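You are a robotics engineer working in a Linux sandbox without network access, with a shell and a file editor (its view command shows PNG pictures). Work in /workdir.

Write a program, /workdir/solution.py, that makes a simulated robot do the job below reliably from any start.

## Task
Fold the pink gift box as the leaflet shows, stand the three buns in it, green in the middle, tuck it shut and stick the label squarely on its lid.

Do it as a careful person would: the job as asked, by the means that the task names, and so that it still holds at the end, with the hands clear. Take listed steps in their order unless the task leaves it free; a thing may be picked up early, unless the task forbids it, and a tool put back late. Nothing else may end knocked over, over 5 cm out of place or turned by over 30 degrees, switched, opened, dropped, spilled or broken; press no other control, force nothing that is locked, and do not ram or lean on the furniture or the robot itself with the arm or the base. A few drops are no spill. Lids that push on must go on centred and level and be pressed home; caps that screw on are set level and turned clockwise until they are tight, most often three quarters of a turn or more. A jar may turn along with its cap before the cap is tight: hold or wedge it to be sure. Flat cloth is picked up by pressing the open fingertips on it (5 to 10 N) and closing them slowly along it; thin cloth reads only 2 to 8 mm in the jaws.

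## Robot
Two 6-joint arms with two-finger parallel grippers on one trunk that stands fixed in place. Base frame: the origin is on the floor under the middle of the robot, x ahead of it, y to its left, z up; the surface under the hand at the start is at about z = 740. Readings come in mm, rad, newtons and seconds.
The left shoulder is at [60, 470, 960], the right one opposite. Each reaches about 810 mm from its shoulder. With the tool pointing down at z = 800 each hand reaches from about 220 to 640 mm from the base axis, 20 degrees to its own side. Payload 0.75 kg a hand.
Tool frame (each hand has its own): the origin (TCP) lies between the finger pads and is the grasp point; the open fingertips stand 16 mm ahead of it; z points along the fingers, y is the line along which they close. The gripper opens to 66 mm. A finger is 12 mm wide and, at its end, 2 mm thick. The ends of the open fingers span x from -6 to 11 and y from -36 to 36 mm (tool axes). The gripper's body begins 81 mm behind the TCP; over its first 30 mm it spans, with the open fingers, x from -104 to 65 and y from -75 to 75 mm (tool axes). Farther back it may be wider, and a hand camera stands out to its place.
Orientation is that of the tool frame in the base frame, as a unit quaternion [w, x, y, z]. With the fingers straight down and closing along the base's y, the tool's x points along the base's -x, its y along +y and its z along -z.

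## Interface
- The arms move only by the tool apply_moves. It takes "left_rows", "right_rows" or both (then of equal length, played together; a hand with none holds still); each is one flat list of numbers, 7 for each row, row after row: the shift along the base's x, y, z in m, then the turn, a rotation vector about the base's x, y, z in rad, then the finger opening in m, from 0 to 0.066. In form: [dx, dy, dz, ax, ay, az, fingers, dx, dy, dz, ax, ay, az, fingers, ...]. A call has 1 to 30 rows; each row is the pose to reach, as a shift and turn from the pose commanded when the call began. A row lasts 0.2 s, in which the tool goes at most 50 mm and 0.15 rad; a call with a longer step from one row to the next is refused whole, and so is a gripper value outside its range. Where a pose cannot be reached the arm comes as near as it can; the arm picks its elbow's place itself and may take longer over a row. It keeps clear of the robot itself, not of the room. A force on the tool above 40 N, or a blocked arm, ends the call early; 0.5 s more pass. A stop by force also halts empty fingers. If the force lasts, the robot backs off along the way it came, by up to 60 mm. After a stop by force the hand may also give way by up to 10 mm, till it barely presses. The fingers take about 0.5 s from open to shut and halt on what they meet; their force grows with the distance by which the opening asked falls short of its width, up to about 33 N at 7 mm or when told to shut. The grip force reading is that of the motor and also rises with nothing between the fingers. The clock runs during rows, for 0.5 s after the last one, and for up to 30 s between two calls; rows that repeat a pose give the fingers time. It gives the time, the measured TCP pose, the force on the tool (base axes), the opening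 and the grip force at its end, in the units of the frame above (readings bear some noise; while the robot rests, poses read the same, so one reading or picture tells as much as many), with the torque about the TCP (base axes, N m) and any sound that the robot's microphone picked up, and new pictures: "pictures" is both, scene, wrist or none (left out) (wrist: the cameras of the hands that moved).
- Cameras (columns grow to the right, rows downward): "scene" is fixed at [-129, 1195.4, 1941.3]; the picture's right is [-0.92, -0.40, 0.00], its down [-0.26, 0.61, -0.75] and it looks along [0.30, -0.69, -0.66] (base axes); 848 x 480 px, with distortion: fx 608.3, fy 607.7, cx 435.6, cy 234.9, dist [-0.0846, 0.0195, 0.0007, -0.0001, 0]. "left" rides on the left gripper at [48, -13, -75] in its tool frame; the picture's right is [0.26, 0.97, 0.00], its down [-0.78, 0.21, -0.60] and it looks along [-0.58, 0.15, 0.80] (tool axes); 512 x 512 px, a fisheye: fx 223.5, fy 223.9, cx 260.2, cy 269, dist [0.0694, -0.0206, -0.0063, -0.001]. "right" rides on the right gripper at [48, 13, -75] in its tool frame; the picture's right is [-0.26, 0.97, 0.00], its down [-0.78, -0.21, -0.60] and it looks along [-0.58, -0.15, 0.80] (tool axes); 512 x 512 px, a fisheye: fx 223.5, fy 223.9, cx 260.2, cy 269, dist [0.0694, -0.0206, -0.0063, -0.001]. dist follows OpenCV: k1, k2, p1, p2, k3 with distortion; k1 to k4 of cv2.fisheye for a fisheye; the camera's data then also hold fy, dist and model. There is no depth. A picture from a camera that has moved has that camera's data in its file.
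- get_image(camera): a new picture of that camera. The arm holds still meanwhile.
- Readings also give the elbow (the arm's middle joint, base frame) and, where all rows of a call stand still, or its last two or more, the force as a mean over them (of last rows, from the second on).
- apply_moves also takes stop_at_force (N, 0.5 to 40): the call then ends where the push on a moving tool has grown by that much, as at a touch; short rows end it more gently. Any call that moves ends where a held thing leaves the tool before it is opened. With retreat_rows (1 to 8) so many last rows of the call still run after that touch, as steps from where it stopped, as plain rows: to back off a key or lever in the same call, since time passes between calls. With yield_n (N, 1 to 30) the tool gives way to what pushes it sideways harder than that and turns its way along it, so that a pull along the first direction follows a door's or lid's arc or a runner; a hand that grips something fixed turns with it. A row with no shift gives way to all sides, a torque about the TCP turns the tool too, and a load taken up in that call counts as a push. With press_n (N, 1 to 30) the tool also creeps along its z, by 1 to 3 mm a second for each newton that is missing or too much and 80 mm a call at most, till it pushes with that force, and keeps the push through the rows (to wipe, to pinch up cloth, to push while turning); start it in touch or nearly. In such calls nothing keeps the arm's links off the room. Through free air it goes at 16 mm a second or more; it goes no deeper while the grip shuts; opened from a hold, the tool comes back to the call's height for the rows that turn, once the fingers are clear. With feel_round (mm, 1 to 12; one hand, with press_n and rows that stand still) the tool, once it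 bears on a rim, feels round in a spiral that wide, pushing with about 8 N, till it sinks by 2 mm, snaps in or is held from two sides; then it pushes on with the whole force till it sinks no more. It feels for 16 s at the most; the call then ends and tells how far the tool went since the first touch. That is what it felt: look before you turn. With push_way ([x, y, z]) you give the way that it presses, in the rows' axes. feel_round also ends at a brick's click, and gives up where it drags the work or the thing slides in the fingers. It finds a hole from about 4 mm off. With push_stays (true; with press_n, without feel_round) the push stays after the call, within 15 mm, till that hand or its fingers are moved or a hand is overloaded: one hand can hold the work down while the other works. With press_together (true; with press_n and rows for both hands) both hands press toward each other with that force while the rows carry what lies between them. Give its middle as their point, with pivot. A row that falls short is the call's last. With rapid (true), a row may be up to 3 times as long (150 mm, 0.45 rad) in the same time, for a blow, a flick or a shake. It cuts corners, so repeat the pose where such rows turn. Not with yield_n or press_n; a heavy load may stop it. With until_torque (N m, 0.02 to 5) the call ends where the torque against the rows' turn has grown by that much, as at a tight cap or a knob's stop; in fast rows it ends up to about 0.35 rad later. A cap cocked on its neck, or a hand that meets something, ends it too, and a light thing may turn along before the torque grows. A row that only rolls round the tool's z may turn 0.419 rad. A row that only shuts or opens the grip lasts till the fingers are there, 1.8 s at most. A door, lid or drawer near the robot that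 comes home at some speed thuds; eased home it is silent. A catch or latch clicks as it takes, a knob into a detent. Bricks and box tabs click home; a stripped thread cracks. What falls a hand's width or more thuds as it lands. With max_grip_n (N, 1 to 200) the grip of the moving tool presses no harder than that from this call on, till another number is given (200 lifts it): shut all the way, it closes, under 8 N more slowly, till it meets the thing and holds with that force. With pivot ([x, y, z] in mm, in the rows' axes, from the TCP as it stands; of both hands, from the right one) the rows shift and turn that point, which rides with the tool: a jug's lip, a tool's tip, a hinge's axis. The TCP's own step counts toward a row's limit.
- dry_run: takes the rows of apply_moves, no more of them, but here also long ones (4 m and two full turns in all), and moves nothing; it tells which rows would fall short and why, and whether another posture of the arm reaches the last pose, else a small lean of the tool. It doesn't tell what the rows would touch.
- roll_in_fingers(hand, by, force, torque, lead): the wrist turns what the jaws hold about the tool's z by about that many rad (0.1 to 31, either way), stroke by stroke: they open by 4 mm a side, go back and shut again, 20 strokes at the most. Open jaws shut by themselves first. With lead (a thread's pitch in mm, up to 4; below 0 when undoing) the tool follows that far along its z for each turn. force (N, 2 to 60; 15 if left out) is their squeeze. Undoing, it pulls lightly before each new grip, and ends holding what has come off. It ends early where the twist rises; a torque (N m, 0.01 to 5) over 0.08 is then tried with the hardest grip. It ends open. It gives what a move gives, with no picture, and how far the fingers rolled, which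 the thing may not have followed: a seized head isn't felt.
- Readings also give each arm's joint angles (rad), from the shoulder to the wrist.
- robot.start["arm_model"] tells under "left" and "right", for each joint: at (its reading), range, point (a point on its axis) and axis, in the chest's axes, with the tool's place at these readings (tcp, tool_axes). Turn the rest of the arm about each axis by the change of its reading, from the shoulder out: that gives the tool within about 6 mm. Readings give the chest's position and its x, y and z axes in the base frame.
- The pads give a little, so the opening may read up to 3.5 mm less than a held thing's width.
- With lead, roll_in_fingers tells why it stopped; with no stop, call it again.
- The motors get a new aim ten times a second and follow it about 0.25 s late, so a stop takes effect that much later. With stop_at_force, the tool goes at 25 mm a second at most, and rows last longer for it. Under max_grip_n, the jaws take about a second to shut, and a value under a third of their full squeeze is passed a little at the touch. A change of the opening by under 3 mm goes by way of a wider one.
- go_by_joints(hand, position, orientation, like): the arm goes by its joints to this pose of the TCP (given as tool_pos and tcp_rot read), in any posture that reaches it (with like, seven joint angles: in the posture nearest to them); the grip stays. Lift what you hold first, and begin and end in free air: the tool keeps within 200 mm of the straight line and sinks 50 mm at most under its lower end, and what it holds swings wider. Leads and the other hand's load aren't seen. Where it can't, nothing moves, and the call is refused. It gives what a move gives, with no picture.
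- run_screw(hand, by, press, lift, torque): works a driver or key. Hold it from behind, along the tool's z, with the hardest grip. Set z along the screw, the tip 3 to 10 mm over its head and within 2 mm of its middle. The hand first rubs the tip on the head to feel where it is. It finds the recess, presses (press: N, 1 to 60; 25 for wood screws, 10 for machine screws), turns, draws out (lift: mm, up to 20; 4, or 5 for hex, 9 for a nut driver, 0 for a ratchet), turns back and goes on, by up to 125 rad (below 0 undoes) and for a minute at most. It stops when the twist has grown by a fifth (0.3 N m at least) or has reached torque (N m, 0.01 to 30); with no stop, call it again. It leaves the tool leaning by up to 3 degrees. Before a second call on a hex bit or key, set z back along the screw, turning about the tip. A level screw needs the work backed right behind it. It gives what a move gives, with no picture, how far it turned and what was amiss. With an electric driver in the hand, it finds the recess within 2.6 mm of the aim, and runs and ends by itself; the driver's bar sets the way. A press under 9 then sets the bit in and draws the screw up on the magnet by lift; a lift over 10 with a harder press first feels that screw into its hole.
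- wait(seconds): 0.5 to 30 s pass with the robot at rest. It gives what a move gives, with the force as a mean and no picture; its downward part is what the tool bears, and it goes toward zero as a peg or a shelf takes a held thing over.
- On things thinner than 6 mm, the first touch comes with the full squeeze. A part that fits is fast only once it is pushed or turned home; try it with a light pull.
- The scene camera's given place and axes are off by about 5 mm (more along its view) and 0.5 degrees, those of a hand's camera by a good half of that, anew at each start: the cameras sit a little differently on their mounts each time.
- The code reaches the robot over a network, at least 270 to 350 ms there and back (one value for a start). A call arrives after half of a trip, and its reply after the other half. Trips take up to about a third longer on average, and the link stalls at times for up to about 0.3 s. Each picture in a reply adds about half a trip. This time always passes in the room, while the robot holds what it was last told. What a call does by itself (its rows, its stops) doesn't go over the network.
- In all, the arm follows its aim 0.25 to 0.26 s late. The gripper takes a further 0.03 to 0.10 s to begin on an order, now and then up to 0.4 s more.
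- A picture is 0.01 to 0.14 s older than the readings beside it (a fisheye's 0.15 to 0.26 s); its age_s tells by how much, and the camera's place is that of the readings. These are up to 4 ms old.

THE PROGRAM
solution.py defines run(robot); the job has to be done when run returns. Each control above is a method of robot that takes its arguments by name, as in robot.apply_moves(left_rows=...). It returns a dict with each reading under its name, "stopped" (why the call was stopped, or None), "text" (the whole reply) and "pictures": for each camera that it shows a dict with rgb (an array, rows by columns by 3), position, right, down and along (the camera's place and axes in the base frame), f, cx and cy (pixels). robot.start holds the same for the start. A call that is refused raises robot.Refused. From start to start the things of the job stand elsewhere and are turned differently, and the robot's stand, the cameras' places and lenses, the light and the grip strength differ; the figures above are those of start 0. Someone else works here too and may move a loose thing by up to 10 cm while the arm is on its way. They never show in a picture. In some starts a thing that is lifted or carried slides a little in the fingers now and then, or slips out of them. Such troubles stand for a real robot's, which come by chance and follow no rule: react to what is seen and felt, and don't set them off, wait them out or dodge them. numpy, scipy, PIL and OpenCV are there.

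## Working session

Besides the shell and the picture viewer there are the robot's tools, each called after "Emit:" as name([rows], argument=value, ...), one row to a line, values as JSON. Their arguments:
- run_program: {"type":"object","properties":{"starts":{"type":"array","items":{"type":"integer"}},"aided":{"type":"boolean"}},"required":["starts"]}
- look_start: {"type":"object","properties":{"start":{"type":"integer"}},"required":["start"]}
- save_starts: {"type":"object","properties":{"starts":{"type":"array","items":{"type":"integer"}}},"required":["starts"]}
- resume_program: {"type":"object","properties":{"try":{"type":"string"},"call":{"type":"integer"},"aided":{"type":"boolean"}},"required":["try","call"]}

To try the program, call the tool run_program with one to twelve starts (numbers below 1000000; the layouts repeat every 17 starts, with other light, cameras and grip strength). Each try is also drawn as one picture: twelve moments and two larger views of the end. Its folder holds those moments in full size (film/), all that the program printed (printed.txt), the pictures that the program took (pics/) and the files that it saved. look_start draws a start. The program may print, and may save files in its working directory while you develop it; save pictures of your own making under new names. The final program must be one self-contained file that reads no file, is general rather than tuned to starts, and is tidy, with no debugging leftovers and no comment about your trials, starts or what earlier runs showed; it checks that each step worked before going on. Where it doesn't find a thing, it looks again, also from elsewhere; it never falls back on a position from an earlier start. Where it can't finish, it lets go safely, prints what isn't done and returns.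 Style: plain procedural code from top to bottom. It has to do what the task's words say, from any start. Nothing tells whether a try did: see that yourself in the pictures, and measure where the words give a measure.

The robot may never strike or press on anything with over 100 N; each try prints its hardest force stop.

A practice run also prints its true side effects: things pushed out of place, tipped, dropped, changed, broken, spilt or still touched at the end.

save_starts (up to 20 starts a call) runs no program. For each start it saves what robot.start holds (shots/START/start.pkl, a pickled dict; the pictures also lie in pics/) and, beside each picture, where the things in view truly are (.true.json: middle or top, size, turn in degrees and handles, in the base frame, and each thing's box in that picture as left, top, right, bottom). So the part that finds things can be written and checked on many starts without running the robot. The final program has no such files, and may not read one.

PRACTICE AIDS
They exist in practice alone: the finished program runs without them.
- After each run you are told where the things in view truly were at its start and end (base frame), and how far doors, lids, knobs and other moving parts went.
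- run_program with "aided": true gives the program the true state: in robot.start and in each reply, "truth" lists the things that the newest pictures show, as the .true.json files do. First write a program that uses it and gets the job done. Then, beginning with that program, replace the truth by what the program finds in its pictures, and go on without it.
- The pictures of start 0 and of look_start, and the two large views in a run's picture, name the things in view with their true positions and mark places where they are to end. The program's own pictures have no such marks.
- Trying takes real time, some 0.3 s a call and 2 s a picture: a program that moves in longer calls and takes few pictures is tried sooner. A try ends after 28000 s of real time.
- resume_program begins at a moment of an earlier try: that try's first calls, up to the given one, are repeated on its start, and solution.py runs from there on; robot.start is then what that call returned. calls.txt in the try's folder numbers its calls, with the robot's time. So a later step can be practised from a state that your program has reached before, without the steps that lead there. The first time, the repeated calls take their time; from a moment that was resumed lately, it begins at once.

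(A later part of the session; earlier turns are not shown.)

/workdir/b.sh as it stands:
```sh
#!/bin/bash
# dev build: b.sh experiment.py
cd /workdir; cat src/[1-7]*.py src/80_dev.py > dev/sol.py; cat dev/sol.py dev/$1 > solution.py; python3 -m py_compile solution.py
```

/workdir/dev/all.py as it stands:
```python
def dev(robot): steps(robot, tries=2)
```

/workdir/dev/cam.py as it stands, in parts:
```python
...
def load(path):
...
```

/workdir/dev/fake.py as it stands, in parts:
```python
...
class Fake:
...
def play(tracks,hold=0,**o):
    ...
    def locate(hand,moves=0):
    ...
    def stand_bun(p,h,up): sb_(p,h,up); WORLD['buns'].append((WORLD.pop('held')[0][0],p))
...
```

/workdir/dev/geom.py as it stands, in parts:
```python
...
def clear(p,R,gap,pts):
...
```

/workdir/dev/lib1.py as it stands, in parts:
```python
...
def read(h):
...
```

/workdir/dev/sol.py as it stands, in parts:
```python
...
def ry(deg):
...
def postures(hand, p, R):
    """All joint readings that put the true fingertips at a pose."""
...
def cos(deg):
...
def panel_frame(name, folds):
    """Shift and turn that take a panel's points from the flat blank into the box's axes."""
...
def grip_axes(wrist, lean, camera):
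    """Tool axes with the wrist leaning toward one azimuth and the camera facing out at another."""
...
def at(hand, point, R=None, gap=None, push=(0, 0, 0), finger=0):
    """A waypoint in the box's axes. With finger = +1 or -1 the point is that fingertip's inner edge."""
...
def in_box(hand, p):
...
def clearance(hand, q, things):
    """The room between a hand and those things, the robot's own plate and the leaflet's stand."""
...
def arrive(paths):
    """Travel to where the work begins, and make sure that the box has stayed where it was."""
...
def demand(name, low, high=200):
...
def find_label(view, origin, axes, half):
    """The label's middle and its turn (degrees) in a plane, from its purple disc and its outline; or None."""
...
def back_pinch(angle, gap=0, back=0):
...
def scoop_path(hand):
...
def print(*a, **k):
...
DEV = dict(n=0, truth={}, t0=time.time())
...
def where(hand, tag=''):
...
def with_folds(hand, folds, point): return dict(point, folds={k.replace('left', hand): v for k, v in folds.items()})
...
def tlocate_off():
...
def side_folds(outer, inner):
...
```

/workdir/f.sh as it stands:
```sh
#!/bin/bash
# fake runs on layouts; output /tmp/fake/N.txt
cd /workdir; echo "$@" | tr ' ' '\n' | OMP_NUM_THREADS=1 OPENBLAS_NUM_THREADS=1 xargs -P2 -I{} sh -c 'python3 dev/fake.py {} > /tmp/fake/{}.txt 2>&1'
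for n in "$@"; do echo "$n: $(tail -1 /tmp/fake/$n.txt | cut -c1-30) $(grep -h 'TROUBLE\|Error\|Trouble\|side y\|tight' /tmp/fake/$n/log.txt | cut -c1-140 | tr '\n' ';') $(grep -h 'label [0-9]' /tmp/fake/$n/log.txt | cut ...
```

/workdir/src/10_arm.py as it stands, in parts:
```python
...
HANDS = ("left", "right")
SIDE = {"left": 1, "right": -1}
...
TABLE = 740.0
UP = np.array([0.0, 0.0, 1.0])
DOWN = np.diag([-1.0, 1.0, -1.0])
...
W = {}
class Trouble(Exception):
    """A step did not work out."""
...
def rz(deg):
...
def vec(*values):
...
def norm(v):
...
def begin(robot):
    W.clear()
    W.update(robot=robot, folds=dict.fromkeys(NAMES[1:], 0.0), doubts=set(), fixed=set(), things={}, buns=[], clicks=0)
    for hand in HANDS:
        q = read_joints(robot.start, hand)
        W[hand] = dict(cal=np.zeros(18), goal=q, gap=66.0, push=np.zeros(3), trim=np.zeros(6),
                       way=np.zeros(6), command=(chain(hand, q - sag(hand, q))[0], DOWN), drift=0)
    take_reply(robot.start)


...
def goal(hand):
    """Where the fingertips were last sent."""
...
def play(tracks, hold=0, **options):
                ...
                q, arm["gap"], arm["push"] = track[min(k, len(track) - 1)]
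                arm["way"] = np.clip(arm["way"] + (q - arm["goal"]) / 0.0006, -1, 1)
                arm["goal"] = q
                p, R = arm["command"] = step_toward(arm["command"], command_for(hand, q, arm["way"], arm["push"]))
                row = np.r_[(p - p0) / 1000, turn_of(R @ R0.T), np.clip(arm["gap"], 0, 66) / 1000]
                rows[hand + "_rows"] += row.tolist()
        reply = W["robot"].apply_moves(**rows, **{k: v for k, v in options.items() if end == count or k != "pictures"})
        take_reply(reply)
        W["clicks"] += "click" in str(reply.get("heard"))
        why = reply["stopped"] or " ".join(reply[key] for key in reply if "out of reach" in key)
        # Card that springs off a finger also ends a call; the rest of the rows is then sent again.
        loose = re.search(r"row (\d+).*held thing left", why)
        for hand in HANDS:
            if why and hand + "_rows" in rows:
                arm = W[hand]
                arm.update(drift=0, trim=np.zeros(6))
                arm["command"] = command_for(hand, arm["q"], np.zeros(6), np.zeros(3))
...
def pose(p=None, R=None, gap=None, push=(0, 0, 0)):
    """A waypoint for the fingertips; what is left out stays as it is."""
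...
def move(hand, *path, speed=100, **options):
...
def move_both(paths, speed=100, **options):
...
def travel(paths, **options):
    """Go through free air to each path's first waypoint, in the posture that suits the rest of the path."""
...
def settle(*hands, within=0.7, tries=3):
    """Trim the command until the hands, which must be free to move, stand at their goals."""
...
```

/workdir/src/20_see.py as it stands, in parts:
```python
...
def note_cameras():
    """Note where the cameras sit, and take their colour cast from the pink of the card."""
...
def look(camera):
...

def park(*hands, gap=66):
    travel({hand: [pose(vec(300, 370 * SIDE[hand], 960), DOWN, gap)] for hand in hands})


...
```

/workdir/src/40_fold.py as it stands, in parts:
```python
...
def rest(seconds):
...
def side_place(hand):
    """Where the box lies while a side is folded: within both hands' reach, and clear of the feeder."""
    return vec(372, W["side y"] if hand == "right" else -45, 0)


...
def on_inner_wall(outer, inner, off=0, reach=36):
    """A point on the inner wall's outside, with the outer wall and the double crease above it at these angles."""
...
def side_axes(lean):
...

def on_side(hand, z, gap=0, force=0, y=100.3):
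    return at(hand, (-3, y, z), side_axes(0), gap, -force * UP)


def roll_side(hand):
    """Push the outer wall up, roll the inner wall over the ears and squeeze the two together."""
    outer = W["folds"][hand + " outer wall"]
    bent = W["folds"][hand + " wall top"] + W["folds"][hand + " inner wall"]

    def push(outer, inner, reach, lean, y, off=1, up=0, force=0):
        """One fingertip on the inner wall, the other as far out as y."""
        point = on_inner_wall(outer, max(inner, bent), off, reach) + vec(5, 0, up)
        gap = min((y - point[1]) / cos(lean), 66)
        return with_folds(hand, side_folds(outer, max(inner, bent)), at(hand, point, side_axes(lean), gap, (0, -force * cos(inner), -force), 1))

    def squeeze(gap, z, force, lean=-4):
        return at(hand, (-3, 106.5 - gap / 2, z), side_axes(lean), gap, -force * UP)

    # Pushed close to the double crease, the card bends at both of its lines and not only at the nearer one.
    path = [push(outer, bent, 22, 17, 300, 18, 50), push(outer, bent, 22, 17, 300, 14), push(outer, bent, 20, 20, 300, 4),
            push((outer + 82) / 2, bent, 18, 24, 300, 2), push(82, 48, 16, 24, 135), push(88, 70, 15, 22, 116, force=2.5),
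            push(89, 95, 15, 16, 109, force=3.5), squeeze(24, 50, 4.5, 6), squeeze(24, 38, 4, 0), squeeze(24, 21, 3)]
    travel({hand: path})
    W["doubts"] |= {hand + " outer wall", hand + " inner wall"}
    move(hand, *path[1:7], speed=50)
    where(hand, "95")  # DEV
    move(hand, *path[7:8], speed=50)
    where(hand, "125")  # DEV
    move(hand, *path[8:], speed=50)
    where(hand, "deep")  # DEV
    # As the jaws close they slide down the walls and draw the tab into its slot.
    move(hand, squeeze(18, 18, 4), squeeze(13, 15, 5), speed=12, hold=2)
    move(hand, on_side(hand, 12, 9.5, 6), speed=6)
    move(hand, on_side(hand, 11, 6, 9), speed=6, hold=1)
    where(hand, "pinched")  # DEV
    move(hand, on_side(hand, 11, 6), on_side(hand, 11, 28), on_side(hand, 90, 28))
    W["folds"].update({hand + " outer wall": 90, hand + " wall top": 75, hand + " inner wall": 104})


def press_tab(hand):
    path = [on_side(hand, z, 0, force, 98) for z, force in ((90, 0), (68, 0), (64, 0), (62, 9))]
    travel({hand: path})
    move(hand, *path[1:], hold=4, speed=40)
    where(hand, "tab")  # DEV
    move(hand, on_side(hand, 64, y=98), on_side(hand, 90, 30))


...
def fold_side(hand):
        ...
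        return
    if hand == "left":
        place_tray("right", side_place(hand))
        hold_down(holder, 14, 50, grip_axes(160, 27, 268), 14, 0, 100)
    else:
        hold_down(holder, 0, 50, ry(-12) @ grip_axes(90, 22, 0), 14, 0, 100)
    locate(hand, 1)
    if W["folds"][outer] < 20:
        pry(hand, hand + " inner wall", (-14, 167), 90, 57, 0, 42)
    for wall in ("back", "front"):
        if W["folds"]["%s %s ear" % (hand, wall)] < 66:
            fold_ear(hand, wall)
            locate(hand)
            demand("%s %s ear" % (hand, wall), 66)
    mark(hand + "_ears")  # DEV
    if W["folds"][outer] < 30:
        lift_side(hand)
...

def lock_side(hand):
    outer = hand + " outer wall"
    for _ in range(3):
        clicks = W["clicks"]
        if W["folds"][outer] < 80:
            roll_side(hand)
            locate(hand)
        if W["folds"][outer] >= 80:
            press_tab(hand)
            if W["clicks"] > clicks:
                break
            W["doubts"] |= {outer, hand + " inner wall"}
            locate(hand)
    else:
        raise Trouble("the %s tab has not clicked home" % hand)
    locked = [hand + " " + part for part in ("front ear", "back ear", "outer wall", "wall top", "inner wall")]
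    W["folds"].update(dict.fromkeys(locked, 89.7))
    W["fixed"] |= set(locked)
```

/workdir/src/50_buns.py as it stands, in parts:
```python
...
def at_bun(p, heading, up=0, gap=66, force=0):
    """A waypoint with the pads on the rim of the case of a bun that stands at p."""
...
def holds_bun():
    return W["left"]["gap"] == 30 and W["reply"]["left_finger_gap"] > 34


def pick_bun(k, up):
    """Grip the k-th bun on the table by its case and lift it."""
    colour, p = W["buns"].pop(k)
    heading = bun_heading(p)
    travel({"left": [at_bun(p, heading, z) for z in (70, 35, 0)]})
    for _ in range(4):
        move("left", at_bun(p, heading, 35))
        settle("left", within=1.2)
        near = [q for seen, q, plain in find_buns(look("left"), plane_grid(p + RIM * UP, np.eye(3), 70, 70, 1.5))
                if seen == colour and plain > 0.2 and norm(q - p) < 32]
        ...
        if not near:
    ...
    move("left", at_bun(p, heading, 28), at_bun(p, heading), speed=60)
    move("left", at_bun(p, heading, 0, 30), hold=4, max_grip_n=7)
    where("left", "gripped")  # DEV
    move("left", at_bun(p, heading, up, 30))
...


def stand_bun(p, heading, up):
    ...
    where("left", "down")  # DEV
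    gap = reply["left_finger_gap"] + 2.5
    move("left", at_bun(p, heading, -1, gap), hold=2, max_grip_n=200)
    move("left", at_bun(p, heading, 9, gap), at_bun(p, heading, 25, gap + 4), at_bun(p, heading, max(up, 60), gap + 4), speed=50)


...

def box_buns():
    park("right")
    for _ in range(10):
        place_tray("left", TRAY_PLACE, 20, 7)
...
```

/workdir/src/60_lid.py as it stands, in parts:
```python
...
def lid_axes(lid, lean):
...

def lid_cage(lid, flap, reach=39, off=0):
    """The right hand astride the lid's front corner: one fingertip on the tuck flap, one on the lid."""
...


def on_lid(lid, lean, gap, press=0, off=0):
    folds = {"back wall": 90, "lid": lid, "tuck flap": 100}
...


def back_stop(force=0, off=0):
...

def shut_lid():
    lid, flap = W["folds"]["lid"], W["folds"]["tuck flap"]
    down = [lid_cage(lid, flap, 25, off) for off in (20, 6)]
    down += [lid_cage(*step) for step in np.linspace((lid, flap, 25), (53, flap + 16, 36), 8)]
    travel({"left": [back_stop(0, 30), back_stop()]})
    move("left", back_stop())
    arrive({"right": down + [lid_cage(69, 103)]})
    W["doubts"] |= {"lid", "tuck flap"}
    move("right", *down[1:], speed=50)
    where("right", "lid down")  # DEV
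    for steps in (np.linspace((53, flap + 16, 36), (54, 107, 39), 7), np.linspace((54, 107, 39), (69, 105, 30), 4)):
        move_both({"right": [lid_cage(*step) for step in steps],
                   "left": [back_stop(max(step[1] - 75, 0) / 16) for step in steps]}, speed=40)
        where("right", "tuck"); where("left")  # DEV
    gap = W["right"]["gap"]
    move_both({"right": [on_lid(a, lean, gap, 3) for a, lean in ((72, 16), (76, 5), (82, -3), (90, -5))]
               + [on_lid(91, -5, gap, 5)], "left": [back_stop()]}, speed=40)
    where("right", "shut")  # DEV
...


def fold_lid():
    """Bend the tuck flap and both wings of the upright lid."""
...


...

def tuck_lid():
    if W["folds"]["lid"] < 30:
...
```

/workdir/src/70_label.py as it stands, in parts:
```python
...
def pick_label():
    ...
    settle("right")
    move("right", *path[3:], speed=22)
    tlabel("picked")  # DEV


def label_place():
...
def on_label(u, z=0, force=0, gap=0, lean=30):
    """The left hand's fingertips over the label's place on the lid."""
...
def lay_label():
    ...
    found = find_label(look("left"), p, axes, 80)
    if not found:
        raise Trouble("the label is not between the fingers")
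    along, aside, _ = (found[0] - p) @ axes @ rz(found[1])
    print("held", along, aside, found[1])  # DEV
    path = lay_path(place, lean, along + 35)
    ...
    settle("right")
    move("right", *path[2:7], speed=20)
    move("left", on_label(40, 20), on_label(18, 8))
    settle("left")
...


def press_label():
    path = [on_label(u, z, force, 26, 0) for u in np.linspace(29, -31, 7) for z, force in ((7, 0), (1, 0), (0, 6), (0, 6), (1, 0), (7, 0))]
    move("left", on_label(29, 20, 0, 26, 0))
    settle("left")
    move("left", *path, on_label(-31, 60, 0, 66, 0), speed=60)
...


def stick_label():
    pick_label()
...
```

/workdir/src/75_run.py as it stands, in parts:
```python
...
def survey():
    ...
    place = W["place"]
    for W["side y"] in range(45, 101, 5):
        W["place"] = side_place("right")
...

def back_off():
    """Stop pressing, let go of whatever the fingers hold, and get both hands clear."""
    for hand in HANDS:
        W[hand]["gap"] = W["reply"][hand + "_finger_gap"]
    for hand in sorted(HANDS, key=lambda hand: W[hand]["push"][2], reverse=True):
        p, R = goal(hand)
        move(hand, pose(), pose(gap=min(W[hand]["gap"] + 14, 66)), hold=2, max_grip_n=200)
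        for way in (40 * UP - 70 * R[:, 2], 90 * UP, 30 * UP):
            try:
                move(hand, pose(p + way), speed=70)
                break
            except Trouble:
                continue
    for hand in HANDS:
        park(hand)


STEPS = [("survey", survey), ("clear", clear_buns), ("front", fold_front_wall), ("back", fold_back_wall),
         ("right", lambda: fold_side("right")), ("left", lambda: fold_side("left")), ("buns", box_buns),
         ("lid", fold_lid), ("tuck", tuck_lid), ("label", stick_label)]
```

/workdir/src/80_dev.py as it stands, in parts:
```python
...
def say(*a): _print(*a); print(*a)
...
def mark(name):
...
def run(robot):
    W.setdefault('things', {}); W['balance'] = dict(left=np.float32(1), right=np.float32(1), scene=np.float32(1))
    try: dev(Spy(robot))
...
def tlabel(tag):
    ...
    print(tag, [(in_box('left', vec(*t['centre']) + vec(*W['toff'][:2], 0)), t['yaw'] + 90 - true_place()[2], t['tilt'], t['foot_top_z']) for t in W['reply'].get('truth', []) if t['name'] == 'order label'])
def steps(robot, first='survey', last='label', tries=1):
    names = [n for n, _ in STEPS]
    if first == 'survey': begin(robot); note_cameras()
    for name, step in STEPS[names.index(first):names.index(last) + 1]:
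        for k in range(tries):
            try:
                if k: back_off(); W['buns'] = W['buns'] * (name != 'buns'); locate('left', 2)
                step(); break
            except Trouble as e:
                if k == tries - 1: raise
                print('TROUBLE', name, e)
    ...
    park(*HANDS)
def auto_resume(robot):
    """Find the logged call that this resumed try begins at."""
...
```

```bash
cd /workdir && cp -r src src_ctx7 && python3 - <<'E'
import re
def sub(f,a,b,n=1):
    s=open('src/'+f).read(); assert s.count(a)>=1,(f,a); open('src/'+f,'w').write(s.replace(a,b) if n==0 else s.replace(a,b,n))
def between(f,a,b,new):
    s=open('src/'+f).read(); i=s.index(a); j=s.index(b,i) if b else len(s); open('src/'+f,'w').write(s[:i]+new+s[j:])
open('dev/ed.py','w').write('''def sub(f,a,b,n=1):
    s=open('/workdir/src/'+f).read(); assert s.count(a)>=1,(f,a); open('/workdir/src/'+f,'w').write(s.replace(a,b) if n==0 else s.replace(a,b,n))
def between(f,a,b,new):
    s=open('/workdir/src/'+f).read(); i=s.index(a); j=s.index(b,i) if b else len(s); open('/workdir/src/'+f,'w').write(s[:i]+new+s[j:])
''')
s=open('src/10_arm.py').read()
s=re.sub(r'.*print\("(flip|drift)".*\n','',s); open('src/10_arm.py','w').write(s)
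sub('10_arm.py','things={}, buns=[], clicks=0)','things={}, buns=[],\n             clicks=0, label="on its feeder")')
between('40_fold.py','def roll_side','def press_tab','''def roll_side(hand):
    """Push the outer wall up, roll the inner wall over the ears and squeeze the two together."""
    outer = W["folds"][hand + " outer wall"]
    bent = W["folds"][hand + " wall top"] + W["folds"][hand + " inner wall"]

    def push(outer, inner, reach, lean, y, off=1, up=0, force=0):
        """One fingertip on the inner wall, the other as far out as y."""
        inner = max(inner, bent)
        point = on_inner_wall(outer, inner, off, reach) + vec(5, 0, up)
        gap = min((y - point[1]) / cos(lean), 66)
        return with_folds(hand, side_folds(outer, inner), at(hand, point, side_axes(lean), gap, (0, -force * cos(inner), -force), 1))

    def prop(outer, off=0, back=0):
        """The outer fingertip behind the outer wall."""
        (shift, P), R = panel_frame("left outer wall", {"left outer wall": outer}), side_axes(max(93 - outer, 22))
        point = shift + P @ vec(-4, 149, -1 - off) - back * R[:, 2]
        return with_folds(hand, side_folds(outer, bent), at(hand, point, R, 66, P[:, 2] * (off == 0) * outer / 50, -1))

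    def squeeze(gap, z, force, lean=-4):
        return at(hand, (-3, 106.5 - gap / 2, z), side_axes(lean), gap, -force * UP)

    # Pushed close to the double crease, the card bends at both of its lines and not only at the nearer one.
    if bent < 70:
        path = [push(outer, bent, 22, 17, 300, 18, 50), push(outer, bent, 22, 17, 300, 14), push(outer, bent, 20, 20, 300, 4),
                push((outer + 82) / 2, bent, 18, 24, 300, 2), push(82, 48, 16, 24, 135), push(88, 70, 15, 22, 116, force=2.5)]
    else:
        path = [prop(outer, 14, 50), prop(outer, 12)] + [prop(a) for a in np.linspace(outer, 89, 6)]
    path += [push(89, 95, 15, 16, 109, force=3.5), squeeze(24, 50, 4.5, 6), squeeze(24, 38, 4, 0), squeeze(24, 21, 3)]
    travel({hand: path})
    W["doubts"] |= {hand + " outer wall", hand + " inner wall"}
    move(hand, *path[1:], speed=50)
    where(hand, "deep")  # DEV
    # As the jaws close they slide down the walls and draw the tab into its slot.
    clicks = W["clicks"]
    move(hand, squeeze(18, 18, 4), squeeze(13, 15, 5), speed=12, hold=2)
    move(hand, on_side(hand, 12, 9.5, 7), speed=6)
    move(hand, on_side(hand, 11, 6, 11), speed=6, hold=1)
    where(hand, "pinched")  # DEV
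    for grip in (7, 9):
        if W["clicks"] == clicks and 7 < W["reply"][hand + "_finger_gap"] < 12:
            stroke_side(hand, grip)
    move(hand, on_side(hand, 11, 6), on_side(hand, 11, 28), on_side(hand, 90, 28), max_grip_n=200)
    W["folds"].update({hand + " outer wall": 90, hand + " wall top": 75, hand + " inner wall": 104})


def stroke_side(hand, grip):
    """Stroke down a side with a light pinch, so that the pad drags the inner wall along."""
    move(hand, on_side(hand, 11, 6), on_side(hand, 11, 14), on_side(hand, 27, 14), speed=40)
    move(hand, on_side(hand, 27), hold=5, max_grip_n=grip)
    move(hand, on_side(hand, 27, 0, 2 * grip), on_side(hand, 15, 0, 2 * grip), speed=15, hold=1)
    where(hand, "stroked")  # DEV


''')
between('40_fold.py','def lock_side','    locked =','''def lock_side(hand):
    outer, clicks = hand + " outer wall", W["clicks"]
    for _ in range(3):
        if W["folds"][outer] < 80:
            clicks = W["clicks"]
            roll_side(hand)
            locate(hand)
        if W["folds"][outer] >= 80:
            press_tab(hand)
            W["doubts"] |= {outer}
            locate(hand)
            if W["folds"][outer] >= 80:
                break
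    else:
        raise Trouble("the %s tab has not clicked home" % hand)
    print("locked", W["clicks"] - clicks)  # DEV
''')
sub('40_fold.py','''    path = [on_side(hand, z, 0, force, 98) for z, force in ((90, 0), (68, 0), (64, 0), (62, 9))]
    travel({hand: path})
    move(hand, *path[1:], hold=4, speed=40)''','''    path = [at(hand, (-3, 99.5, z), side_axes(0), 0, (0, -force / 7, -force)) for z, force in ((90, 0), (68, 0), (64, 0), (62, 10))]
    travel({hand: path})
    move(hand, path[1])
    settle(hand)
    move(hand, *path[2:], hold=4, speed=40)''')
sub('40_fold.py','on_side(hand, 64, y=98), on_side(hand, 90, 30))','on_side(hand, 64), on_side(hand, 90, 30))')
sub('40_fold.py','''def on_side(hand, z, gap=0, force=0, y=100.3):
    return at(hand, (-3, y, z)''','''def on_side(hand, z, gap=0, force=0):
    return at(hand, (-3, 100.3, z)''')

between('60_lid.py','def lid_cage','def on_lid','''def flap_force(flap):
    """The force with which the tuck flap resists a fingertip."""
    return np.interp(flap, (50, 95, 115), (0.3, 3.6, 4.3))


def lid_cage(lid, flap, off=0, room=7):
    """The right hand astride the lid's front corner: one fingertip on the tuck flap, one just over the lid."""
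    folds = {"back wall": 90, "lid": lid, "tuck flap": flap}
    R = lid_axes(lid, np.clip(lid + flap / 2 - 86, -6, 26))
    front = -np.sign(R[0, 1])
    (shift, P), L = panel_frame("tuck flap", folds), panel_frame("lid", folds)[1]
    point = shift + P @ vec(244.5, 0, -1.5)
    gap = ((point - vec(51.5, 0, 60)) @ L[:, 2] + room) / max(front * R[:, 1] @ L[:, 2], 0.1)
    push = P @ vec(0.2, 0, 1) * flap_force(flap) * (off == 0)
    return with_folds("right", folds, at("right", point - off * P[:, 2], R, np.clip(gap + max(40 - lid, 0), 0, 66), push, front))


''')
between('60_lid.py','def shut_lid','def fold_lid','''def tuck_flap():
    """Draw the lid down by its flap, curl the flap under, and lead it in behind the front wall."""
    lid, flap = W["folds"]["lid"], W["folds"]["tuck flap"]
    half_shut = (max(lid, 46), flap + 16)
    down = [lid_cage(lid, flap, off) for off in (20, 6)] + [lid_cage(*step) for step in np.linspace((lid, flap), half_shut, 8)]
    travel({"left": [back_stop(0, 30), back_stop()]})
    arrive({"right": down + [lid_cage(65, 110)]})
    move("left", back_stop())
    W["doubts"] |= {"lid", "tuck flap"}
    move("right", *down[1:], speed=50)
    where("right", "lid down")  # DEV
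    for steps in (np.linspace((*half_shut, 0, 7), (47, 114, 0, 7), 8), np.linspace((47, 114, 0, 7), (66, 110, 0, 4), 5)):
        move_both({"right": [lid_cage(*step) for step in steps],
                   "left": [back_stop(max(flap_force(step[1]) - 1.5, 0)) for step in steps]}, speed=40)
        where("right", "tuck"); where("left")  # DEV
        if steps[-1][0] < 50:
            settle(*HANDS, within=2, tries=2)
            where("right", "settled"); where("left")  # DEV
    gap = W["right"]["gap"]
    move_both({"right": [on_lid(a, lean, gap, 3) for a, lean in ((70, 16), (75, 5), (82, -3))], "left": [back_stop()]}, speed=40)
    W["folds"].update({"lid": 82, "tuck flap": 95})


def press_lid():
    gap = W["right"]["gap"]
    move("right", on_lid(90, -5, gap, 3), on_lid(91, -5, gap, 5), speed=40)
    where("right", "shut")  # DEV
    rest(8)
    move("right", *[on_lid(90, -5, gap, 0, off) for off in (0, 10, 70)], speed=50)
    W["folds"].update({"lid": 91, "tuck flap": 88})


''')
between('60_lid.py','def tuck_lid',None,'''def shut_lid():
    if W["folds"]["lid"] < 68:
        tuck_flap()
        press_lid()
        move("left", back_stop(0, 5), back_stop(0, 40), speed=50)
        park("left")
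    elif W["folds"]["lid"] < 86:
        path = [on_lid(W["folds"]["lid"], -5, 0, 0, off) for off in (40, 4)]
        arrive({"right": path})
        move("right", path[1])
        press_lid()
    W["doubts"] = {"lid"}
    locate("right", 2)
    if W["folds"]["lid"] < 68:
        W["doubts"] = {"lid", "tuck flap"}
    demand("lid", 86)
''')
sub('75_run.py','("tuck", tuck_lid)','("tuck", shut_lid)')
E
sed -n '1,60p' src/37_spots.py >/dev/null; grep -n "def find_label" -A32 src/37_spots.py; grep -n "def note_cameras" -B1 -A16 src/20_see.py; grep -n "def look" -A8 src/20_see.py
```

```text
55:def find_label(view, origin, axes, half):
56-    """The label's middle and its turn (degrees) in a plane, from its purple disc and its outline; or None."""
57-    spots = find_spots(view, "purple", 10, plane_grid(origin, axes, half, half, 1))
58-    sides = [(u, 25 * s, 0, s) for u in range(-32, 33, 4) for s in (1, -1)]
59-    sides += [(35 * s, v, s, 0) for v in range(-22, 23, 4) for s in (1, -1)]
60-    points, outs = np.array(sides)[:, :2], np.array(sides)[:, 2:]
61-    white = whiteness(view)
62-
63-    def contrast(middle, turned, width):
64-        flat = (axes @ rz(turned))[:, :2].T
65-        inner, outer = sample(white, project(view, middle + np.array([points - width * outs, points + width * outs]) @ flat))
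66-        return np.mean(np.clip(inner - outer, -0.2, 0.9))
67-
68-    for _, disc in spots[:3]:
69-        turned = max(range(-180, 180, 2), key=lambda a: contrast(disc - axes @ rz(a)[:, 0] * 21, a, 2.5))
70-        middle = disc - axes @ rz(turned)[:, 0] * 21
71-        for step in (1.5, 1, 0.6, 0.4, 0.25):
72-            tries = [(middle + axes @ vec(u, v, 0) * step, turned + 1.5 * a * step)
73-                     for u in (0, -1, 1) for v in (0, -1, 1) for a in (0, -1, 1)]
74-            middle, turned = max(tries, key=lambda x: contrast(*x, 0.4 + step))
75-        if contrast(middle, turned, 2) > 0.35:
76-            return middle, turned
77-    return None
17-
18:def note_cameras():
19-    """Note where the cameras sit, and take their colour cast from the pink of the card."""
20-    start = W["robot"].start
21-    for hand in HANDS:
22-        p, R = tip(hand)
23-        place, axes = given_camera(start["pictures"][hand])
24-        W[hand]["mount"] = R.T @ (place - p), R.T @ axes
25-    W["scene"] = given_camera(start["pictures"]["scene"])
26-    W["balance"] = dict.fromkeys(start["pictures"], np.float32(1))
27-    for camera in start["pictures"]:
28-        view = view_of(camera, start)
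29-        card = view["smooth"][(view["pink"] > 0.05) & (view["smooth"][..., 0] > 110)]
30-        if camera in HANDS and len(card) > 1500:
31-            tint = np.median(card, 0) / (1.38, 1, 1)
32-            W["balance"][camera] = np.float32(tint[1] / tint)
33-
34-
46:def look(camera):
47-    reply = W["robot"].get_image(camera=camera)
48-    if "left_tool_pos" in reply:
49-        take_reply(reply)
50-    return view_of(camera, dict(W["reply"], pictures=reply["pictures"]))
51-
52-
53-def to_pixels(view, c):
54-    """Pixels of points given in the camera's axes."""
```

```bash
cd /workdir && python3 - <<'E'
import sys; sys.path.insert(0,'dev')
from ed import *
between('40_fold.py','def lock_side','    locked =','''def lock_side(hand):
    outer = hand + " outer wall"
    for _ in range(3):
        if W["folds"][outer] < 80:
            roll_side(hand)
            locate(hand)
        if W["folds"][outer] >= 80:
            press_tab(hand)
            W["doubts"] |= set() if W["clicked"] else {outer, hand + " inner wall"}
            locate(hand)
            if W["clicked"]:
                break
    else:
        raise Trouble("the %s tab has not clicked home" % hand)
''')
sub('40_fold.py','    clicks = W["clicks"]\n    move(hand, squeeze(18','    move(hand, squeeze(18')
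sub('40_fold.py','''    move(hand, *path[1:], speed=50)
    where(hand, "deep")''','''    W["clicked"] = False
    move(hand, *path[1:], speed=50)
    where(hand, "deep")''')
sub('40_fold.py','W["clicks"] == clicks and','not W["clicked"] and')
sub('10_arm.py','clicks=0','clicked=False')
sub('10_arm.py','W["clicks"] += ','W["clicked"] |= ')
sub('20_see.py','''def park(*hands, gap=66):
    travel({hand: [pose(vec(300, 370 * SIDE[hand], 960), DOWN, gap)] for hand in hands})''','''def has_label(hand):
    return hand == "right" and W["label"] == "in hand"


def park(*hands):
    travel({hand: [pose(vec(300, 370 * SIDE[hand], 960), DOWN, 0 if has_label(hand) else 66)] for hand in hands})''')
sub('50_buns.py','''    move("left", at_bun(p, heading, 0, 30), hold=4, max_grip_n=7)
''','''    W["bun's place"] = (p, heading)
    move("left", at_bun(p, heading, 0, 30), hold=4, max_grip_n=7)
''')
sub('70_label.py','''    move("right", *path[3:], speed=22)
''','''    move("right", *path[3:], speed=22)
    W["label"] = "in hand"
''')
sub('70_label.py','''    if not found:
        raise Trouble("the label is not between the fingers")
''','''    if not found:
        W["label"] = "on its feeder"
        raise Trouble("the label is not between the fingers")
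''')
sub('70_label.py','''    move("right", *path[2:7], speed=20)
''','''    W["label"] = "laid"
    move("right", *path[2:7], speed=20)
''')
between('70_label.py','def stick_label',None,'''def check_label():
    """See that the label lies squarely on its place."""
    place = label_place()
    for up in (60, 100):
        travel({"left": [on_label(0, up, 0, 66, 0)]})
        found = find_label(look("left"), place[:3], rz(place[3]), 100)
        print("label seen", found and (in_box("left", found[0]), found[1]))  # DEV
        if found:
            off = norm(found[0] - place[:3])
            if off > 8 or abs(found[1]) > 6:
                print("The label lies %.0f mm and %.0f degrees off its place." % (off, abs(found[1])))
            return
    raise Trouble("the label is not seen on the lid")


def stick_label():
    if W["label"] == "on its feeder":
        pick_label()
    if W["label"] == "in hand":
        locate("left", 1)
        park("left")
        lay_label()
    press_label()
    check_label()
    tlabel("end")  # DEV
''')
sub('70_label.py','''    move("left", on_label(29, 20, 0, 26, 0))
''','''    travel({"left": [on_label(29, 20, 0, 26, 0)] + path[:3]})
''')
between('75_run.py','def back_off',None,'''def back_off():
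    """Stop pressing, stand a held bun down, let go of the card, and get both hands clear."""
    if holds_bun():
        move("left", pose(np.r_[goal("left")[0][:2], TABLE + 100]))
        stand_bun(*W["bun's place"], 70)
    for hand in sorted(HANDS, key=lambda hand: W[hand]["push"][2], reverse=True):
        p, R = goal(hand)
        gap = 0 if has_label(hand) else min(W["reply"][hand + "_finger_gap"] + 14, 66)
        play({hand: [(W[hand]["goal"], width, np.zeros(3)) for width in (W[hand]["gap"], gap)]}, hold=4, max_grip_n=200)
        for way in (40 * UP - 70 * R[:, 2], 90 * UP, 30 * UP):
            try:
                move(hand, pose(p + way), speed=70)
                break
            except Trouble:
                continue
    for hand in HANDS:
        park(hand)


def persist(step):
    """Do a step; when it goes wrong, back off, look at the box afresh and try again. Tells whether it is done."""
    for attempt in range(4):
        try:
            if attempt:
                back_off()
            if attempt and step is not survey:
                locate(HANDS[attempt == 2], 2)
            step()
            return True
        except (Trouble, W["robot"].Refused) as trouble:
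            print("Trouble:", trouble)
    return False


STEPS = (("find the blank and the label", survey),
         ("make room for the folding", clear_buns),
         ("fold the front wall", fold_front_wall),
         ("fold the back wall", fold_back_wall),
         ("fold the right side", lambda: fold_side("right")),
         ("fold the left side", lambda: fold_side("left")),
         ("stand the buns in the box", box_buns),
         ("fold the lid's flap and wings", fold_lid),
         ("tuck the box shut", shut_lid),
         ("stick the label on", stick_label))


def run(robot):
    begin(robot)
    note_cameras()
    for k, (_, step) in enumerate(STEPS):
        if not persist(step):
            print("Not done:", "; ".join(name for name, _ in STEPS[k:]))
            break
    try:
        back_off()
    except (Trouble, robot.Refused) as trouble:
        print("The hands may not be clear:", trouble)
''')
between('80_dev.py','def steps','def auto_resume','''def steps(robot, first='survey', last='label', tries=1):
    names = 'survey clear front back right left buns lid tuck label'.split()
    if first == 'survey': begin(robot); note_cameras()
    for name, (_, step) in list(zip(names, STEPS))[names.index(first):names.index(last) + 1]:
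        if tries == 1: step()
        elif not persist(step): say('NOT DONE', name); break
        mark(name)
    back_off()
    if not DEV.get('fake'): look('scene'); DEV['shown'] = {}; where('left', 'final')
''')
sub('80_dev.py',"W.setdefault('things', {});","W.setdefault('things', {}); W.update(clicked=False, label='on its feeder');")
sub('50_buns.py','''def box_buns():
    park("right")
''','''def box_buns():
    park("right")
''')
E
sed -i "s/TROUBLE\\\\|Error\\\\|Trouble/NOT DONE\\\\|Error\\\\|Trouble/" f.sh; grep -n "click" dev/fake.py; ./b.sh all.py && time ./f.sh 0 1
```

```text
107:    def press_tab(h): pt(h); s.W['clicks']+=1
0: fake ok 134 calls 398 s [372.  [9] side y 45;[98] tight travel right (np.float64(-3.2293034178011837), (-40, 0, 30)) -1.8013175873669667 44.24604801674124;[134] press_tab:107 < lock_side:1547 < fold_side:1516 < <lambda>:2095 < persist:2084 < steps:2221 < dev:2243 < run:2153 KeyError('clicks'); 
1: fake ok 134 calls 398 s [372.  [9] side y 45;[98] tight travel right (np.float64(-3.2293034178011837), (-40, 0, 30)) -1.8013175873669667 20.960929095848684;[134] press_tab:107 < lock_side:1547 < fold_side:1516 < <lambda>:2095 < persist:2084 < steps:2221 < dev:2243 < run:2153 KeyError('clicks'); 
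real	0m23.291s
user	0m43.793s
sys	0m0.896s
```

```bash
cd /workdir && sed -i "s/s.W\['clicks'\]+=1/s.W['clicked']=True/" dev/fake.py && sed -n '60,135p' dev/fake.py && ./f.sh 0 1
```

```text
            d,k2=geom.clear(*po['right'],c); note('hands',d,20,'%d %s/%s'%(i,k,k2))
        for h in tracks:
            q=st[h][0]; note(h[0]+' q4',abs(q[4])*100,-1 if sys._getframe(1).f_code.co_name=='travel' else 22,i); note(h[0]+' q2',q[2]*100,55,i); note(h[0]+' lim',100*min((q-s.Q_LOW).min(),(s.Q_HIGH-q).min()),12,i)
            for k,c in cl[h].items():
                note(h[0]+' table',c[:,2].min()-740,-1.5 if k[0]=='f' else 8,'%d %s'%(i,k))
                note(h[0]+' plate',np.maximum(c[:,0]-185,c[:,2]-838).min(),12,'%d %s'%(i,k))
                u=(c-WORLD['label'][:3])@s.rz(WORLD['label'][3])
                note(h[0]+' feeder',np.maximum(np.maximum(abs(u[:,0]-47.5)-60,abs(u[:,1])-59),u[:,2]).min(),8,'%d %s'%(i,k))
                for _,b in WORLD['buns']:
                    note(h[0]+' bun',np.maximum(s.norm((c-b)[:,:2])-np.interp(c[:,2]-b[2],(20,30,39),(27,20,8)),c[:,2]-b[2]-39).min(),5 if b[2]<741 else -1,'%d %s'%(i,k))
                note(h[0]+' leaflet',np.maximum((630+(c[:,2]-740)*0.45-c[:,0])*.9,np.abs(c[:,1]-60)-215).min(),10,'%d %s'%(i,k))
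        for h in s.HANDS:
            for k,P in pts.items():
                if h not in tracks and not any(ROWF.values()): continue
                d,k2=geom.clear(*po[h],P)
                if k2[0]=='f' and 0<=st[h][1]<25 and s.DEV.get('pinch',{}).get(h): continue
                note(h[0]+' '+s.short(k),d-1.45,-2.6 if k2[0]=='f' and any(k.endswith(m) for m in s.DEV.get('lastf',{}).get(h,{})) else 3,'%d %s'%(i,k2))
    if worst:
        fr=sys._getframe(1); names=[]
        while fr and fr.f_code.co_name!='run': 
            if fr.f_code.co_name not in ('move','move_both'): names.append('%s:%d'%(fr.f_code.co_name,fr.f_lineno-fr.f_code.co_firstlineno))
            fr=fr.f_back
        print(' ',s.DEV['n']+1,'<'.join(names[:2]),n,'rows:','; '.join('%s %.0f (%s)'%(k,*v) for k,v in worst.items()))
    W.get('folds',{}).update(s.DEV.pop('after',{}))
    return real_play(tracks,hold,**o)
s.play=play
if __name__=='__main__':
    D='/tmp/fake/'+(sys.argv[1] if len(sys.argv)>1 else ''); os.makedirs(D,exist_ok=True); os.chdir(D); os.system('rm -f log.*')
    s.camera_over_blank=lambda *a:None; s.fit_arms=lambda a,p:(p,[]); sb=s.search_blank; s.search_blank=lambda v: sb(v) if v['camera']=='scene' else None
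    f=Fake(int(sys.argv[1]) if len(sys.argv)>1 else 9)
    def restore(robot,path):
        d,s.DEV['n']=pickle.load(open(path,'rb')); s.W.update(d); s.W['robot']=robot; f.r=dict(d['reply'],pictures=f.start['pictures'])
    s.restore=restore; s.DEV['fake']=True
    import json; T=json.load(open('/workdir/shots/%d/pics/000_scene.true.json'%(int(sys.argv[1]) if len(sys.argv)>1 else 9))); T=T['things'] if isinstance(T,dict) else T
    WORLD['buns']=[(t['name'].split()[0],s.vec(*t['centre'][:2],740)) for t in T if 'bun' in t['name']]
    WORLD['label']=[s.vec(*t['centre'][:2],815.4,(t['yaw']+180)%180-90) for t in T if 'label' in t['name']][0]
    def locate(hand,moves=0):
        L=s.lookouts(hand)
        if len(L)<max(moves,1): print('  lookouts',hand,len(L),sys._getframe(1).f_code.co_name)
        for spot in L[:moves+int(os.environ.get('MORE',0))]: s.travel({hand:[spot]})
        s.W['doubts']=set()
    s.locate=locate; s.arrive=s.travel; s.look=lambda h:None; s.holds_bun=lambda:True
    s.find_buns=lambda v,g:[(c,p,1) for c,p in WORLD['buns']+WORLD.get('held',[]) if s.norm(g-p-s.RIM*s.UP).min()<2]
    pb,sb_,pt,sp=s.pick_bun,s.stand_bun,s.press_tab,s.spread_buns
    def pick_bun(k,up):
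        p=s.W['buns'][k][1]; WORLD['held']=[b for b in WORLD['buns'] if s.norm(b[1]-p)<5]; WORLD['buns']=[b for b in WORLD['buns'] if s.norm(b[1]-p)>=5]; pb(k,up)
    def stand_bun(p,h,up): sb_(p,h,up); WORLD['buns'].append((WORLD.pop('held')[0][0],p))
    def press_tab(h): pt(h); s.W['clicked']=True
    def spread_buns(y):
        WORLD['buns']=[(c,p if p[2]<741 else s.at('left',(1,57*np.sign(s.in_box('left',p)[1]),s.CARD))['p']) for c,p in WORLD['buns']]; sp(y)
    s.pick_bun,s.stand_bun,s.press_tab,s.spread_buns=pick_bun,stand_bun,press_tab,spread_buns
    fe,cw=s.fold_ear,s.crease_wall
    def fold_ear(h,w): fe(h,w); s.W['folds'][w+' wall']-=9*(h=='right')
    def crease_wall(*a):
        cw(*a); s.DEV.pop('after',0); s.W['folds'].update({a[1]:89 if 'front' in a[1] else 86,'left front ear':-15})
    s.fold_ear,s.crease_wall=fold_ear,crease_wall
    s.find_label=lambda v,o,a,half:(o+25*a[:,0],0) if half==80 else (WORLD['label'][:3],WORLD['label'][3])
    s.run(f); print('fake ok',s.DEV['n'],'calls',int(f.t),'s',s.W.get('place'))
    pickle.dump((TRACE,{k:v for k,v in s.W.items() if k not in ('robot','reply')}),open('/tmp/fake/trace.pkl','wb'))
0: fake ok 305 calls 864 s [326.  [9] side y 45;[98] tight travel right (np.float64(-3.2293034178011837), (-40, 0, 30)) -1.8013175873669667 44.24604801674124;[152] tight travel left (np.float64(-0.42803350126172646), (0, 50, 30)) 0.5293997987425065 41.211498225956426;[305] stand_bun:106 < back_off:2061 < steps:2223 < dev:2243 < run:2153 KeyError('held'); [280] label 52 
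1: fake ok 307 calls 872 s [326.  [9] side y 45;[98] tight travel right (np.float64(-3.2293034178011837), (-40, 0, 30)) -1.8013175873669667 20.960929095848684;[152] tight travel left (np.float64(-0.42803350126172646), (0, 50, 30)) 0.5293997987425065 41.211498225956426;[307] stand_bun:106 < back_off:2061 < steps:2223 < dev:2243 < run:2153 KeyError('held'); [282] label 52 
```

```bash
cd /workdir && python3 - <<'E'
import sys; sys.path.insert(0,'dev')
from ed import *
sub('50_buns.py','''W["left"]["gap"] == 30 and W["reply"]''','''"bun's place" in W and W["reply"]''')
sub('50_buns.py','''    gap = reply["left_finger_gap"] + 2.5
''','''    gap = reply["left_finger_gap"] + 2.5
    del W["bun's place"]
''')
sub('75_run.py','''        stand_bun(*W["bun's place"], 70)
''','''        stand_bun(*W["bun's place"], 70)
    W.pop("bun's place", None)
''')
E
sed -i "s/s.holds_bun=lambda:True/s.holds_bun=lambda:'held' in WORLD/" dev/fake.py; sed -i 's/\\|tight//' f.sh; ./b.sh all.py; ./f.sh 11 0; grep -v '^\[' /tmp/fake/0.txt | awk '$1>255' | cut -c1-200; python3 - <<'E'
import json
for n in range(17):
    T=json.load(open('/workdir/shots/%d/pics/000_scene.true.json'%n)); T=T['things'] if isinstance(T,dict) else T
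    print(n,[(t['centre'][:2],t['yaw']) for t in T if t['name']=='order label'],end='; ')
E
```

```text
11: fake ok 159 calls 436 s [372.  [9] side y 90;[106] Trouble: the right hand cannot work at [ 358. -112.  782.];[121] Trouble: the right hand cannot work at [ 358. -112.  782.];[136] Trouble: the right hand cannot work at [ 358. -112.  782.];[151] Trouble: the right hand cannot work at [ 358. -112.  782.];[151] NOT DONE right; 
0: fake ok 305 calls 865 s [326.  [9] side y 45; [280] label 52 
  256 crease_wings:9<fold_lid:15 11 rows: l L -2 (0 f+); l LLW -2 (0 f+); r L -2 (0 f-); r RLW -2 (0 f-)
  265 tuck_flap:7<shut_lid:2 3 rows: hands 20 (0 rail/f-); l BW -0 (2 f+); l L 1 (2 f+)
  266 tuck_flap:9<shut_lid:2 17 rows: l BW 1 (0 f+); l L 2 (7 f+)
  267 tuck_flap:12<shut_lid:2 8 rows: l BW 1 (0 f+); l L 2 (0 f+)
  268 tuck_flap:12<shut_lid:2 5 rows: l BW 1 (0 f+); l L 2 (0 f+)
  269 tuck_flap:19<shut_lid:2 6 rows: l BW 1 (1 f+); l L 2 (1 f+)
  270 press_lid:2<shut_lid:3 3 rows: l BW 1 (0 f+); l L 2 (0 f+)
  272 press_lid:5<shut_lid:3 9 rows: l BW 1 (0 f+); l L 2 (1 f+)
  288 lay_label:21<stick_label:6 16 rows: r plate 10 (15 rail)
  289 lay_label:22<stick_label:6 5 rows: hands 16 (4 eye/rail); l L 2 (4 f+)
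  290 lay_label:24<stick_label:6 4 rows: hands 17 (0 eye/rail); l L -3 (1 f+)
  291 lay_label:25<stick_label:6 13 rows: hands 18 (0 eye/rail); r plate 12 (3 rail)
  293 lay_label:28<stick_label:6 3 rows: l L -3 (0 f+)
  296 press_label:4<stick_label:7 62 rows: l L -3 (51 f-)
  301 back_off:12<steps:7 3 rows: l q2 54 (2)
fake ok 305 calls 865 s [326.   0.  15.]
0 [([467.0, -349.0], -113.0)]; 1 [([495.0, -322.0], -100.0)]; 2 [([520.0, -346.0], -87.0)]; 3 [([417.0, -360.0], -84.0)]; 4 [([452.0, -350.0], -93.0)]; 5 [([368.0, -387.0], -87.0)]; 6 [([431.0, -343.0], -87.0)]; 7 [([320.0, -385.0], -100.0)]; 8 [([415.0, -384.0], -81.0)]; 9 [([438.0, -392.0], -74.0)]; 10 [([502.0, -403.0], -58.0)]; 11 [([294.0, -323.0], -107.0)]; 12 [([466.0, -341.0], -102.0)]; 13 [([541.0, -348.0], -105.0)]; 14 [([528.0, -334.0], -82.0)]; 15 [([319.0, -397.0], -125.0)]; 16 [([357.0, -342.0], -115.0)]; 
```

```bash
cd /workdir && cat > dev/t4.py <<'E'
from u import *
import json
class R: start=pickle.load(open('/workdir/shots/11/start.pkl','rb'))
begin(R)
for n in (11,16):
    T=json.load(open('/workdir/shots/%d/pics/000_scene.true.json'%n)); T=T['things'] if isinstance(T,dict) else T
    t=[t for t in T if t['name']=='order label'][0]; middle=vec(*t['centre'][:2],815.4); heading=(t['yaw']+180)%180-90
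    F=np.array([np.r_[middle + rz(heading) @ vec(47.5 + u, v, z), 12] for z in (-11, -33, -55) for u in range(-50, 51, 20) for v in range(-50, 51, 20)])
    for x in (345,360,372):
      for h in (-10,0,10,18):
        for y in range(45,110,5):
            W['place']=vec(x,y,h)
            if all(clearance("right", q, F) > 10 for point in scoop_path("right") for q in postures("right", point["p"], point["R"])): break
        def wr(hand,P): return norm(P['p']-215.7*P['R'][:,2]-vec(60,470*SIDE[hand],960))
        P=at('right',vec(-14,167,2.4),grip_axes(90,-42,0),57,finger=1)
        print(n,x,h,y,'pry %.0f'%wr('right',P),'holder %.0f'%wr('left',at('left',(0,50,3),ry(-12) @ grip_axes(90, 22, 0))),'bp %.0f'%wr('left',back_pinch(89)),'nudge %.0f'%wr('right',at('right',(-57,70,48),ry(-6) @ grip_axes(90, 15, 90))), 'ear %.0f'%wr('right',at('right',(55,139,10),grip_axes(58,50,90))))
E
cd dev && python3 t4.py
```

```text
11 345 -10 95 pry 588 holder 359 bp 406 nudge 492 ear 466
11 345 0 100 pry 593 holder 342 bp 358 nudge 491 ear 522
11 345 10 80 pry 578 holder 349 bp 320 nudge 473 ear 565
11 345 18 55 pry 559 holder 367 bp 298 nudge 456 ear 595
11 360 -10 100 pry 599 holder 367 bp 419 nudge 503 ear 481
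11 360 0 95 pry 596 holder 356 bp 374 nudge 493 ear 532
11 360 10 75 pry 581 holder 362 bp 335 nudge 476 ear 575
11 360 18 45 pry 558 holder 384 bp 316 nudge 457 ear 603
11 372 -10 95 pry 601 holder 379 bp 432 nudge 503 ear 489
11 372 0 90 pry 597 holder 368 bp 387 nudge 494 ear 539
11 372 10 75 pry 587 holder 370 bp 346 nudge 483 ear 586
11 372 18 45 pry 565 holder 391 bp 326 nudge 464 ear 613
16 345 -10 45 pry 544 holder 394 bp 424 nudge 447 ear 440
16 345 0 75 pry 571 holder 360 bp 366 nudge 468 ear 509
16 345 10 80 pry 578 holder 349 bp 320 nudge 473 ear 565
16 345 18 55 pry 559 holder 367 bp 298 nudge 456 ear 595
16 360 -10 45 pry 551 holder 404 bp 438 nudge 453 ear 453
16 360 0 80 pry 583 holder 367 bp 379 nudge 480 ear 524
16 360 10 75 pry 581 holder 362 bp 335 nudge 476 ear 575
16 360 18 45 pry 558 holder 384 bp 316 nudge 457 ear 603
16 372 -10 45 pry 558 holder 413 bp 449 nudge 459 ear 463
16 372 0 80 pry 589 holder 375 bp 390 nudge 485 ear 534
16 372 10 70 pry 583 holder 374 bp 348 nudge 478 ear 583
16 372 18 45 pry 565 holder 391 bp 326 nudge 464 ear 613
```

```bash
cd /workdir && python3 - <<'E'
import sys; sys.path.insert(0,'dev')
from ed import *
sub('40_fold.py','''    return vec(372, W["side y"] if hand == "right" else -45, 0)''','''    return W["first place"] if hand == "right" else vec(372, -45, 0)''')
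sub('50_buns.py','W["side y"]','W["first place"][1]')
between('75_run.py','    for W["side y"]','def back_off','''    for W["place"] in [vec(372, y, 0) for y in range(45, 76, 5)] + [vec(358, y, 10) for y in range(45, 86, 5)]:
        if all(clearance("right", q, W["things"]["feeder"]) > 10
               for point in scoop_path("right") for q in postures("right", point["p"], point["R"])):
            break
    W["first place"], W["place"] = W["place"], place
    print("side y", W["first place"]); tlocate_off()  # DEV


''')
E
./b.sh all.py; ./f.sh 11 16; grep -v '^\[' /tmp/fake/11.txt | awk '$1>80 && $1<175' | grep -E 'feeder|plate|hands|q2|q4|lim|bun' | cut -c1-170
```

```text
11: fake ok 149 calls 438 s [358.  [9] side y [358.  80.  10.];[109] Trouble: the right hand cannot work at [455. -85. 801.];[121] Trouble: the right hand cannot work at [455. -85. 801.];[132] Trouble: the right hand cannot work at [455. -85. 801.];[143] Trouble: the right hand cannot work at [455. -85. 801.];[143] NOT DONE right; 
16: fake ok 145 calls 429 s [358.  [9] side y [358.  75.  10.];[105] Trouble: the right hand cannot work at [455. -90. 801.];[117] Trouble: the right hand cannot work at [455. -90. 801.];[128] Trouble: the right hand cannot work at [455. -90. 801.];[139] Trouble: the right hand cannot work at [455. -90. 801.];[139] NOT DONE right; 
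  103 hold_down:4<fold_side:8 10 rows: l q4 12 (9)
  108 pry:22<fold_side:11 13 rows: r lim 4 (12)
  109 pry:27<fold_side:11 5 rows: r lim 5 (0)
  112 back_off:9<persist:5 2 rows: l q4 12 (0)
  113 back_off:12<persist:5 8 rows: l q4 15 (0)
  120 hold_down:4<fold_side:8 10 rows: l q4 12 (9)
  124 back_off:9<persist:5 2 rows: l q4 12 (0)
  125 back_off:12<persist:5 8 rows: l q4 15 (0)
  131 hold_down:4<fold_side:8 10 rows: l q4 12 (9)
  135 back_off:9<persist:5 2 rows: l q4 12 (0)
  136 back_off:12<persist:5 8 rows: l q4 15 (0)
  142 hold_down:4<fold_side:8 10 rows: l q4 12 (9)
  146 back_off:9<steps:7 2 rows: l q4 12 (0)
  147 back_off:12<steps:7 8 rows: l q4 15 (0)
```

```bash
cd /workdir && python3 - <<'E'
import sys; sys.path.insert(0,'dev')
from ed import *
sub('75_run.py','[vec(372, y, 0) for y in range(45, 76, 5)] + [vec(358, y, 10) for y in range(45, 86, 5)]','[vec(372, y, 0) for y in range(45, 96, 5)]')
sub('40_fold.py','(-14, 167), 90, 57, 0, 42)','(-14, 167), 90, 57, 0, np.interp(W["place"][1], (62, 100), (42, 35)))')
E
./b.sh all.py; ./f.sh 11 16; for n in 11 16; do grep -v '^\[' /tmp/fake/$n.txt | awk '$1>80 && $1<175' | grep -E 'feeder|plate|hands|q2|q4|lim|bun' | cut -c1-170; done
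```

```text
11: fake ok 323 calls 904 s [326.  [9] side y [372.  90.   0.];[290] Trouble: the label is out of reach;[299] Trouble: the label is out of reach;[308] Trouble: the label is out of reach;[317] Trouble: the label is out of reach;[317] NOT DONE label; 
16: fake ok 314 calls 894 s [326.  [9] side y [372.  80.   0.]; [289] label 46 
  102 flip_wrist:6<travel:17 11 rows: l q4 21 (10)
  105 hold_down:4<fold_side:8 10 rows: l q4 22 (9)
  110 pry:22<fold_side:11 12 rows: r lim 6 (11)
  111 pry:27<fold_side:11 5 rows: r lim 7 (0)
  119 fold_ear:15<fold_ear:0 17 rows: r plate 8 (4 rail); r RFE -4 (5 f-)
  130 let_go:2<square_walls:7 11 rows: l q4 22 (0)
  131 travel:18<grip_back_wall:1 25 rows: hands 12 (2 rail/cam)
  147 flip_wrist:6<travel:17 10 rows: l q4 21 (9)
  154 flip_wrist:6<travel:17 27 rows: r q4 21 (26)
  171 fold_ear:15<fold_ear:0 17 rows: l plate 8 (4 rail); l LFE -5 (5 f+)
  98 flip_wrist:6<travel:17 11 rows: l q4 21 (10)
  106 pry:22<fold_side:11 18 rows: r lim 7 (17)
  107 pry:27<fold_side:11 5 rows: r lim 8 (0)
  112 flip_wrist:6<travel:17 9 rows: r q4 22 (8)
  115 fold_ear:15<fold_ear:0 17 rows: r plate 8 (4 rail); r RFE -4 (5 f-)
  127 travel:18<grip_back_wall:1 25 rows: hands 12 (2 rail/cam)
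  143 flip_wrist:6<travel:17 10 rows: l q4 20 (9)
  150 flip_wrist:6<travel:17 27 rows: r q4 21 (26)
  167 fold_ear:15<fold_ear:0 17 rows: l plate 8 (4 rail); l LFE -5 (5 f+)
```

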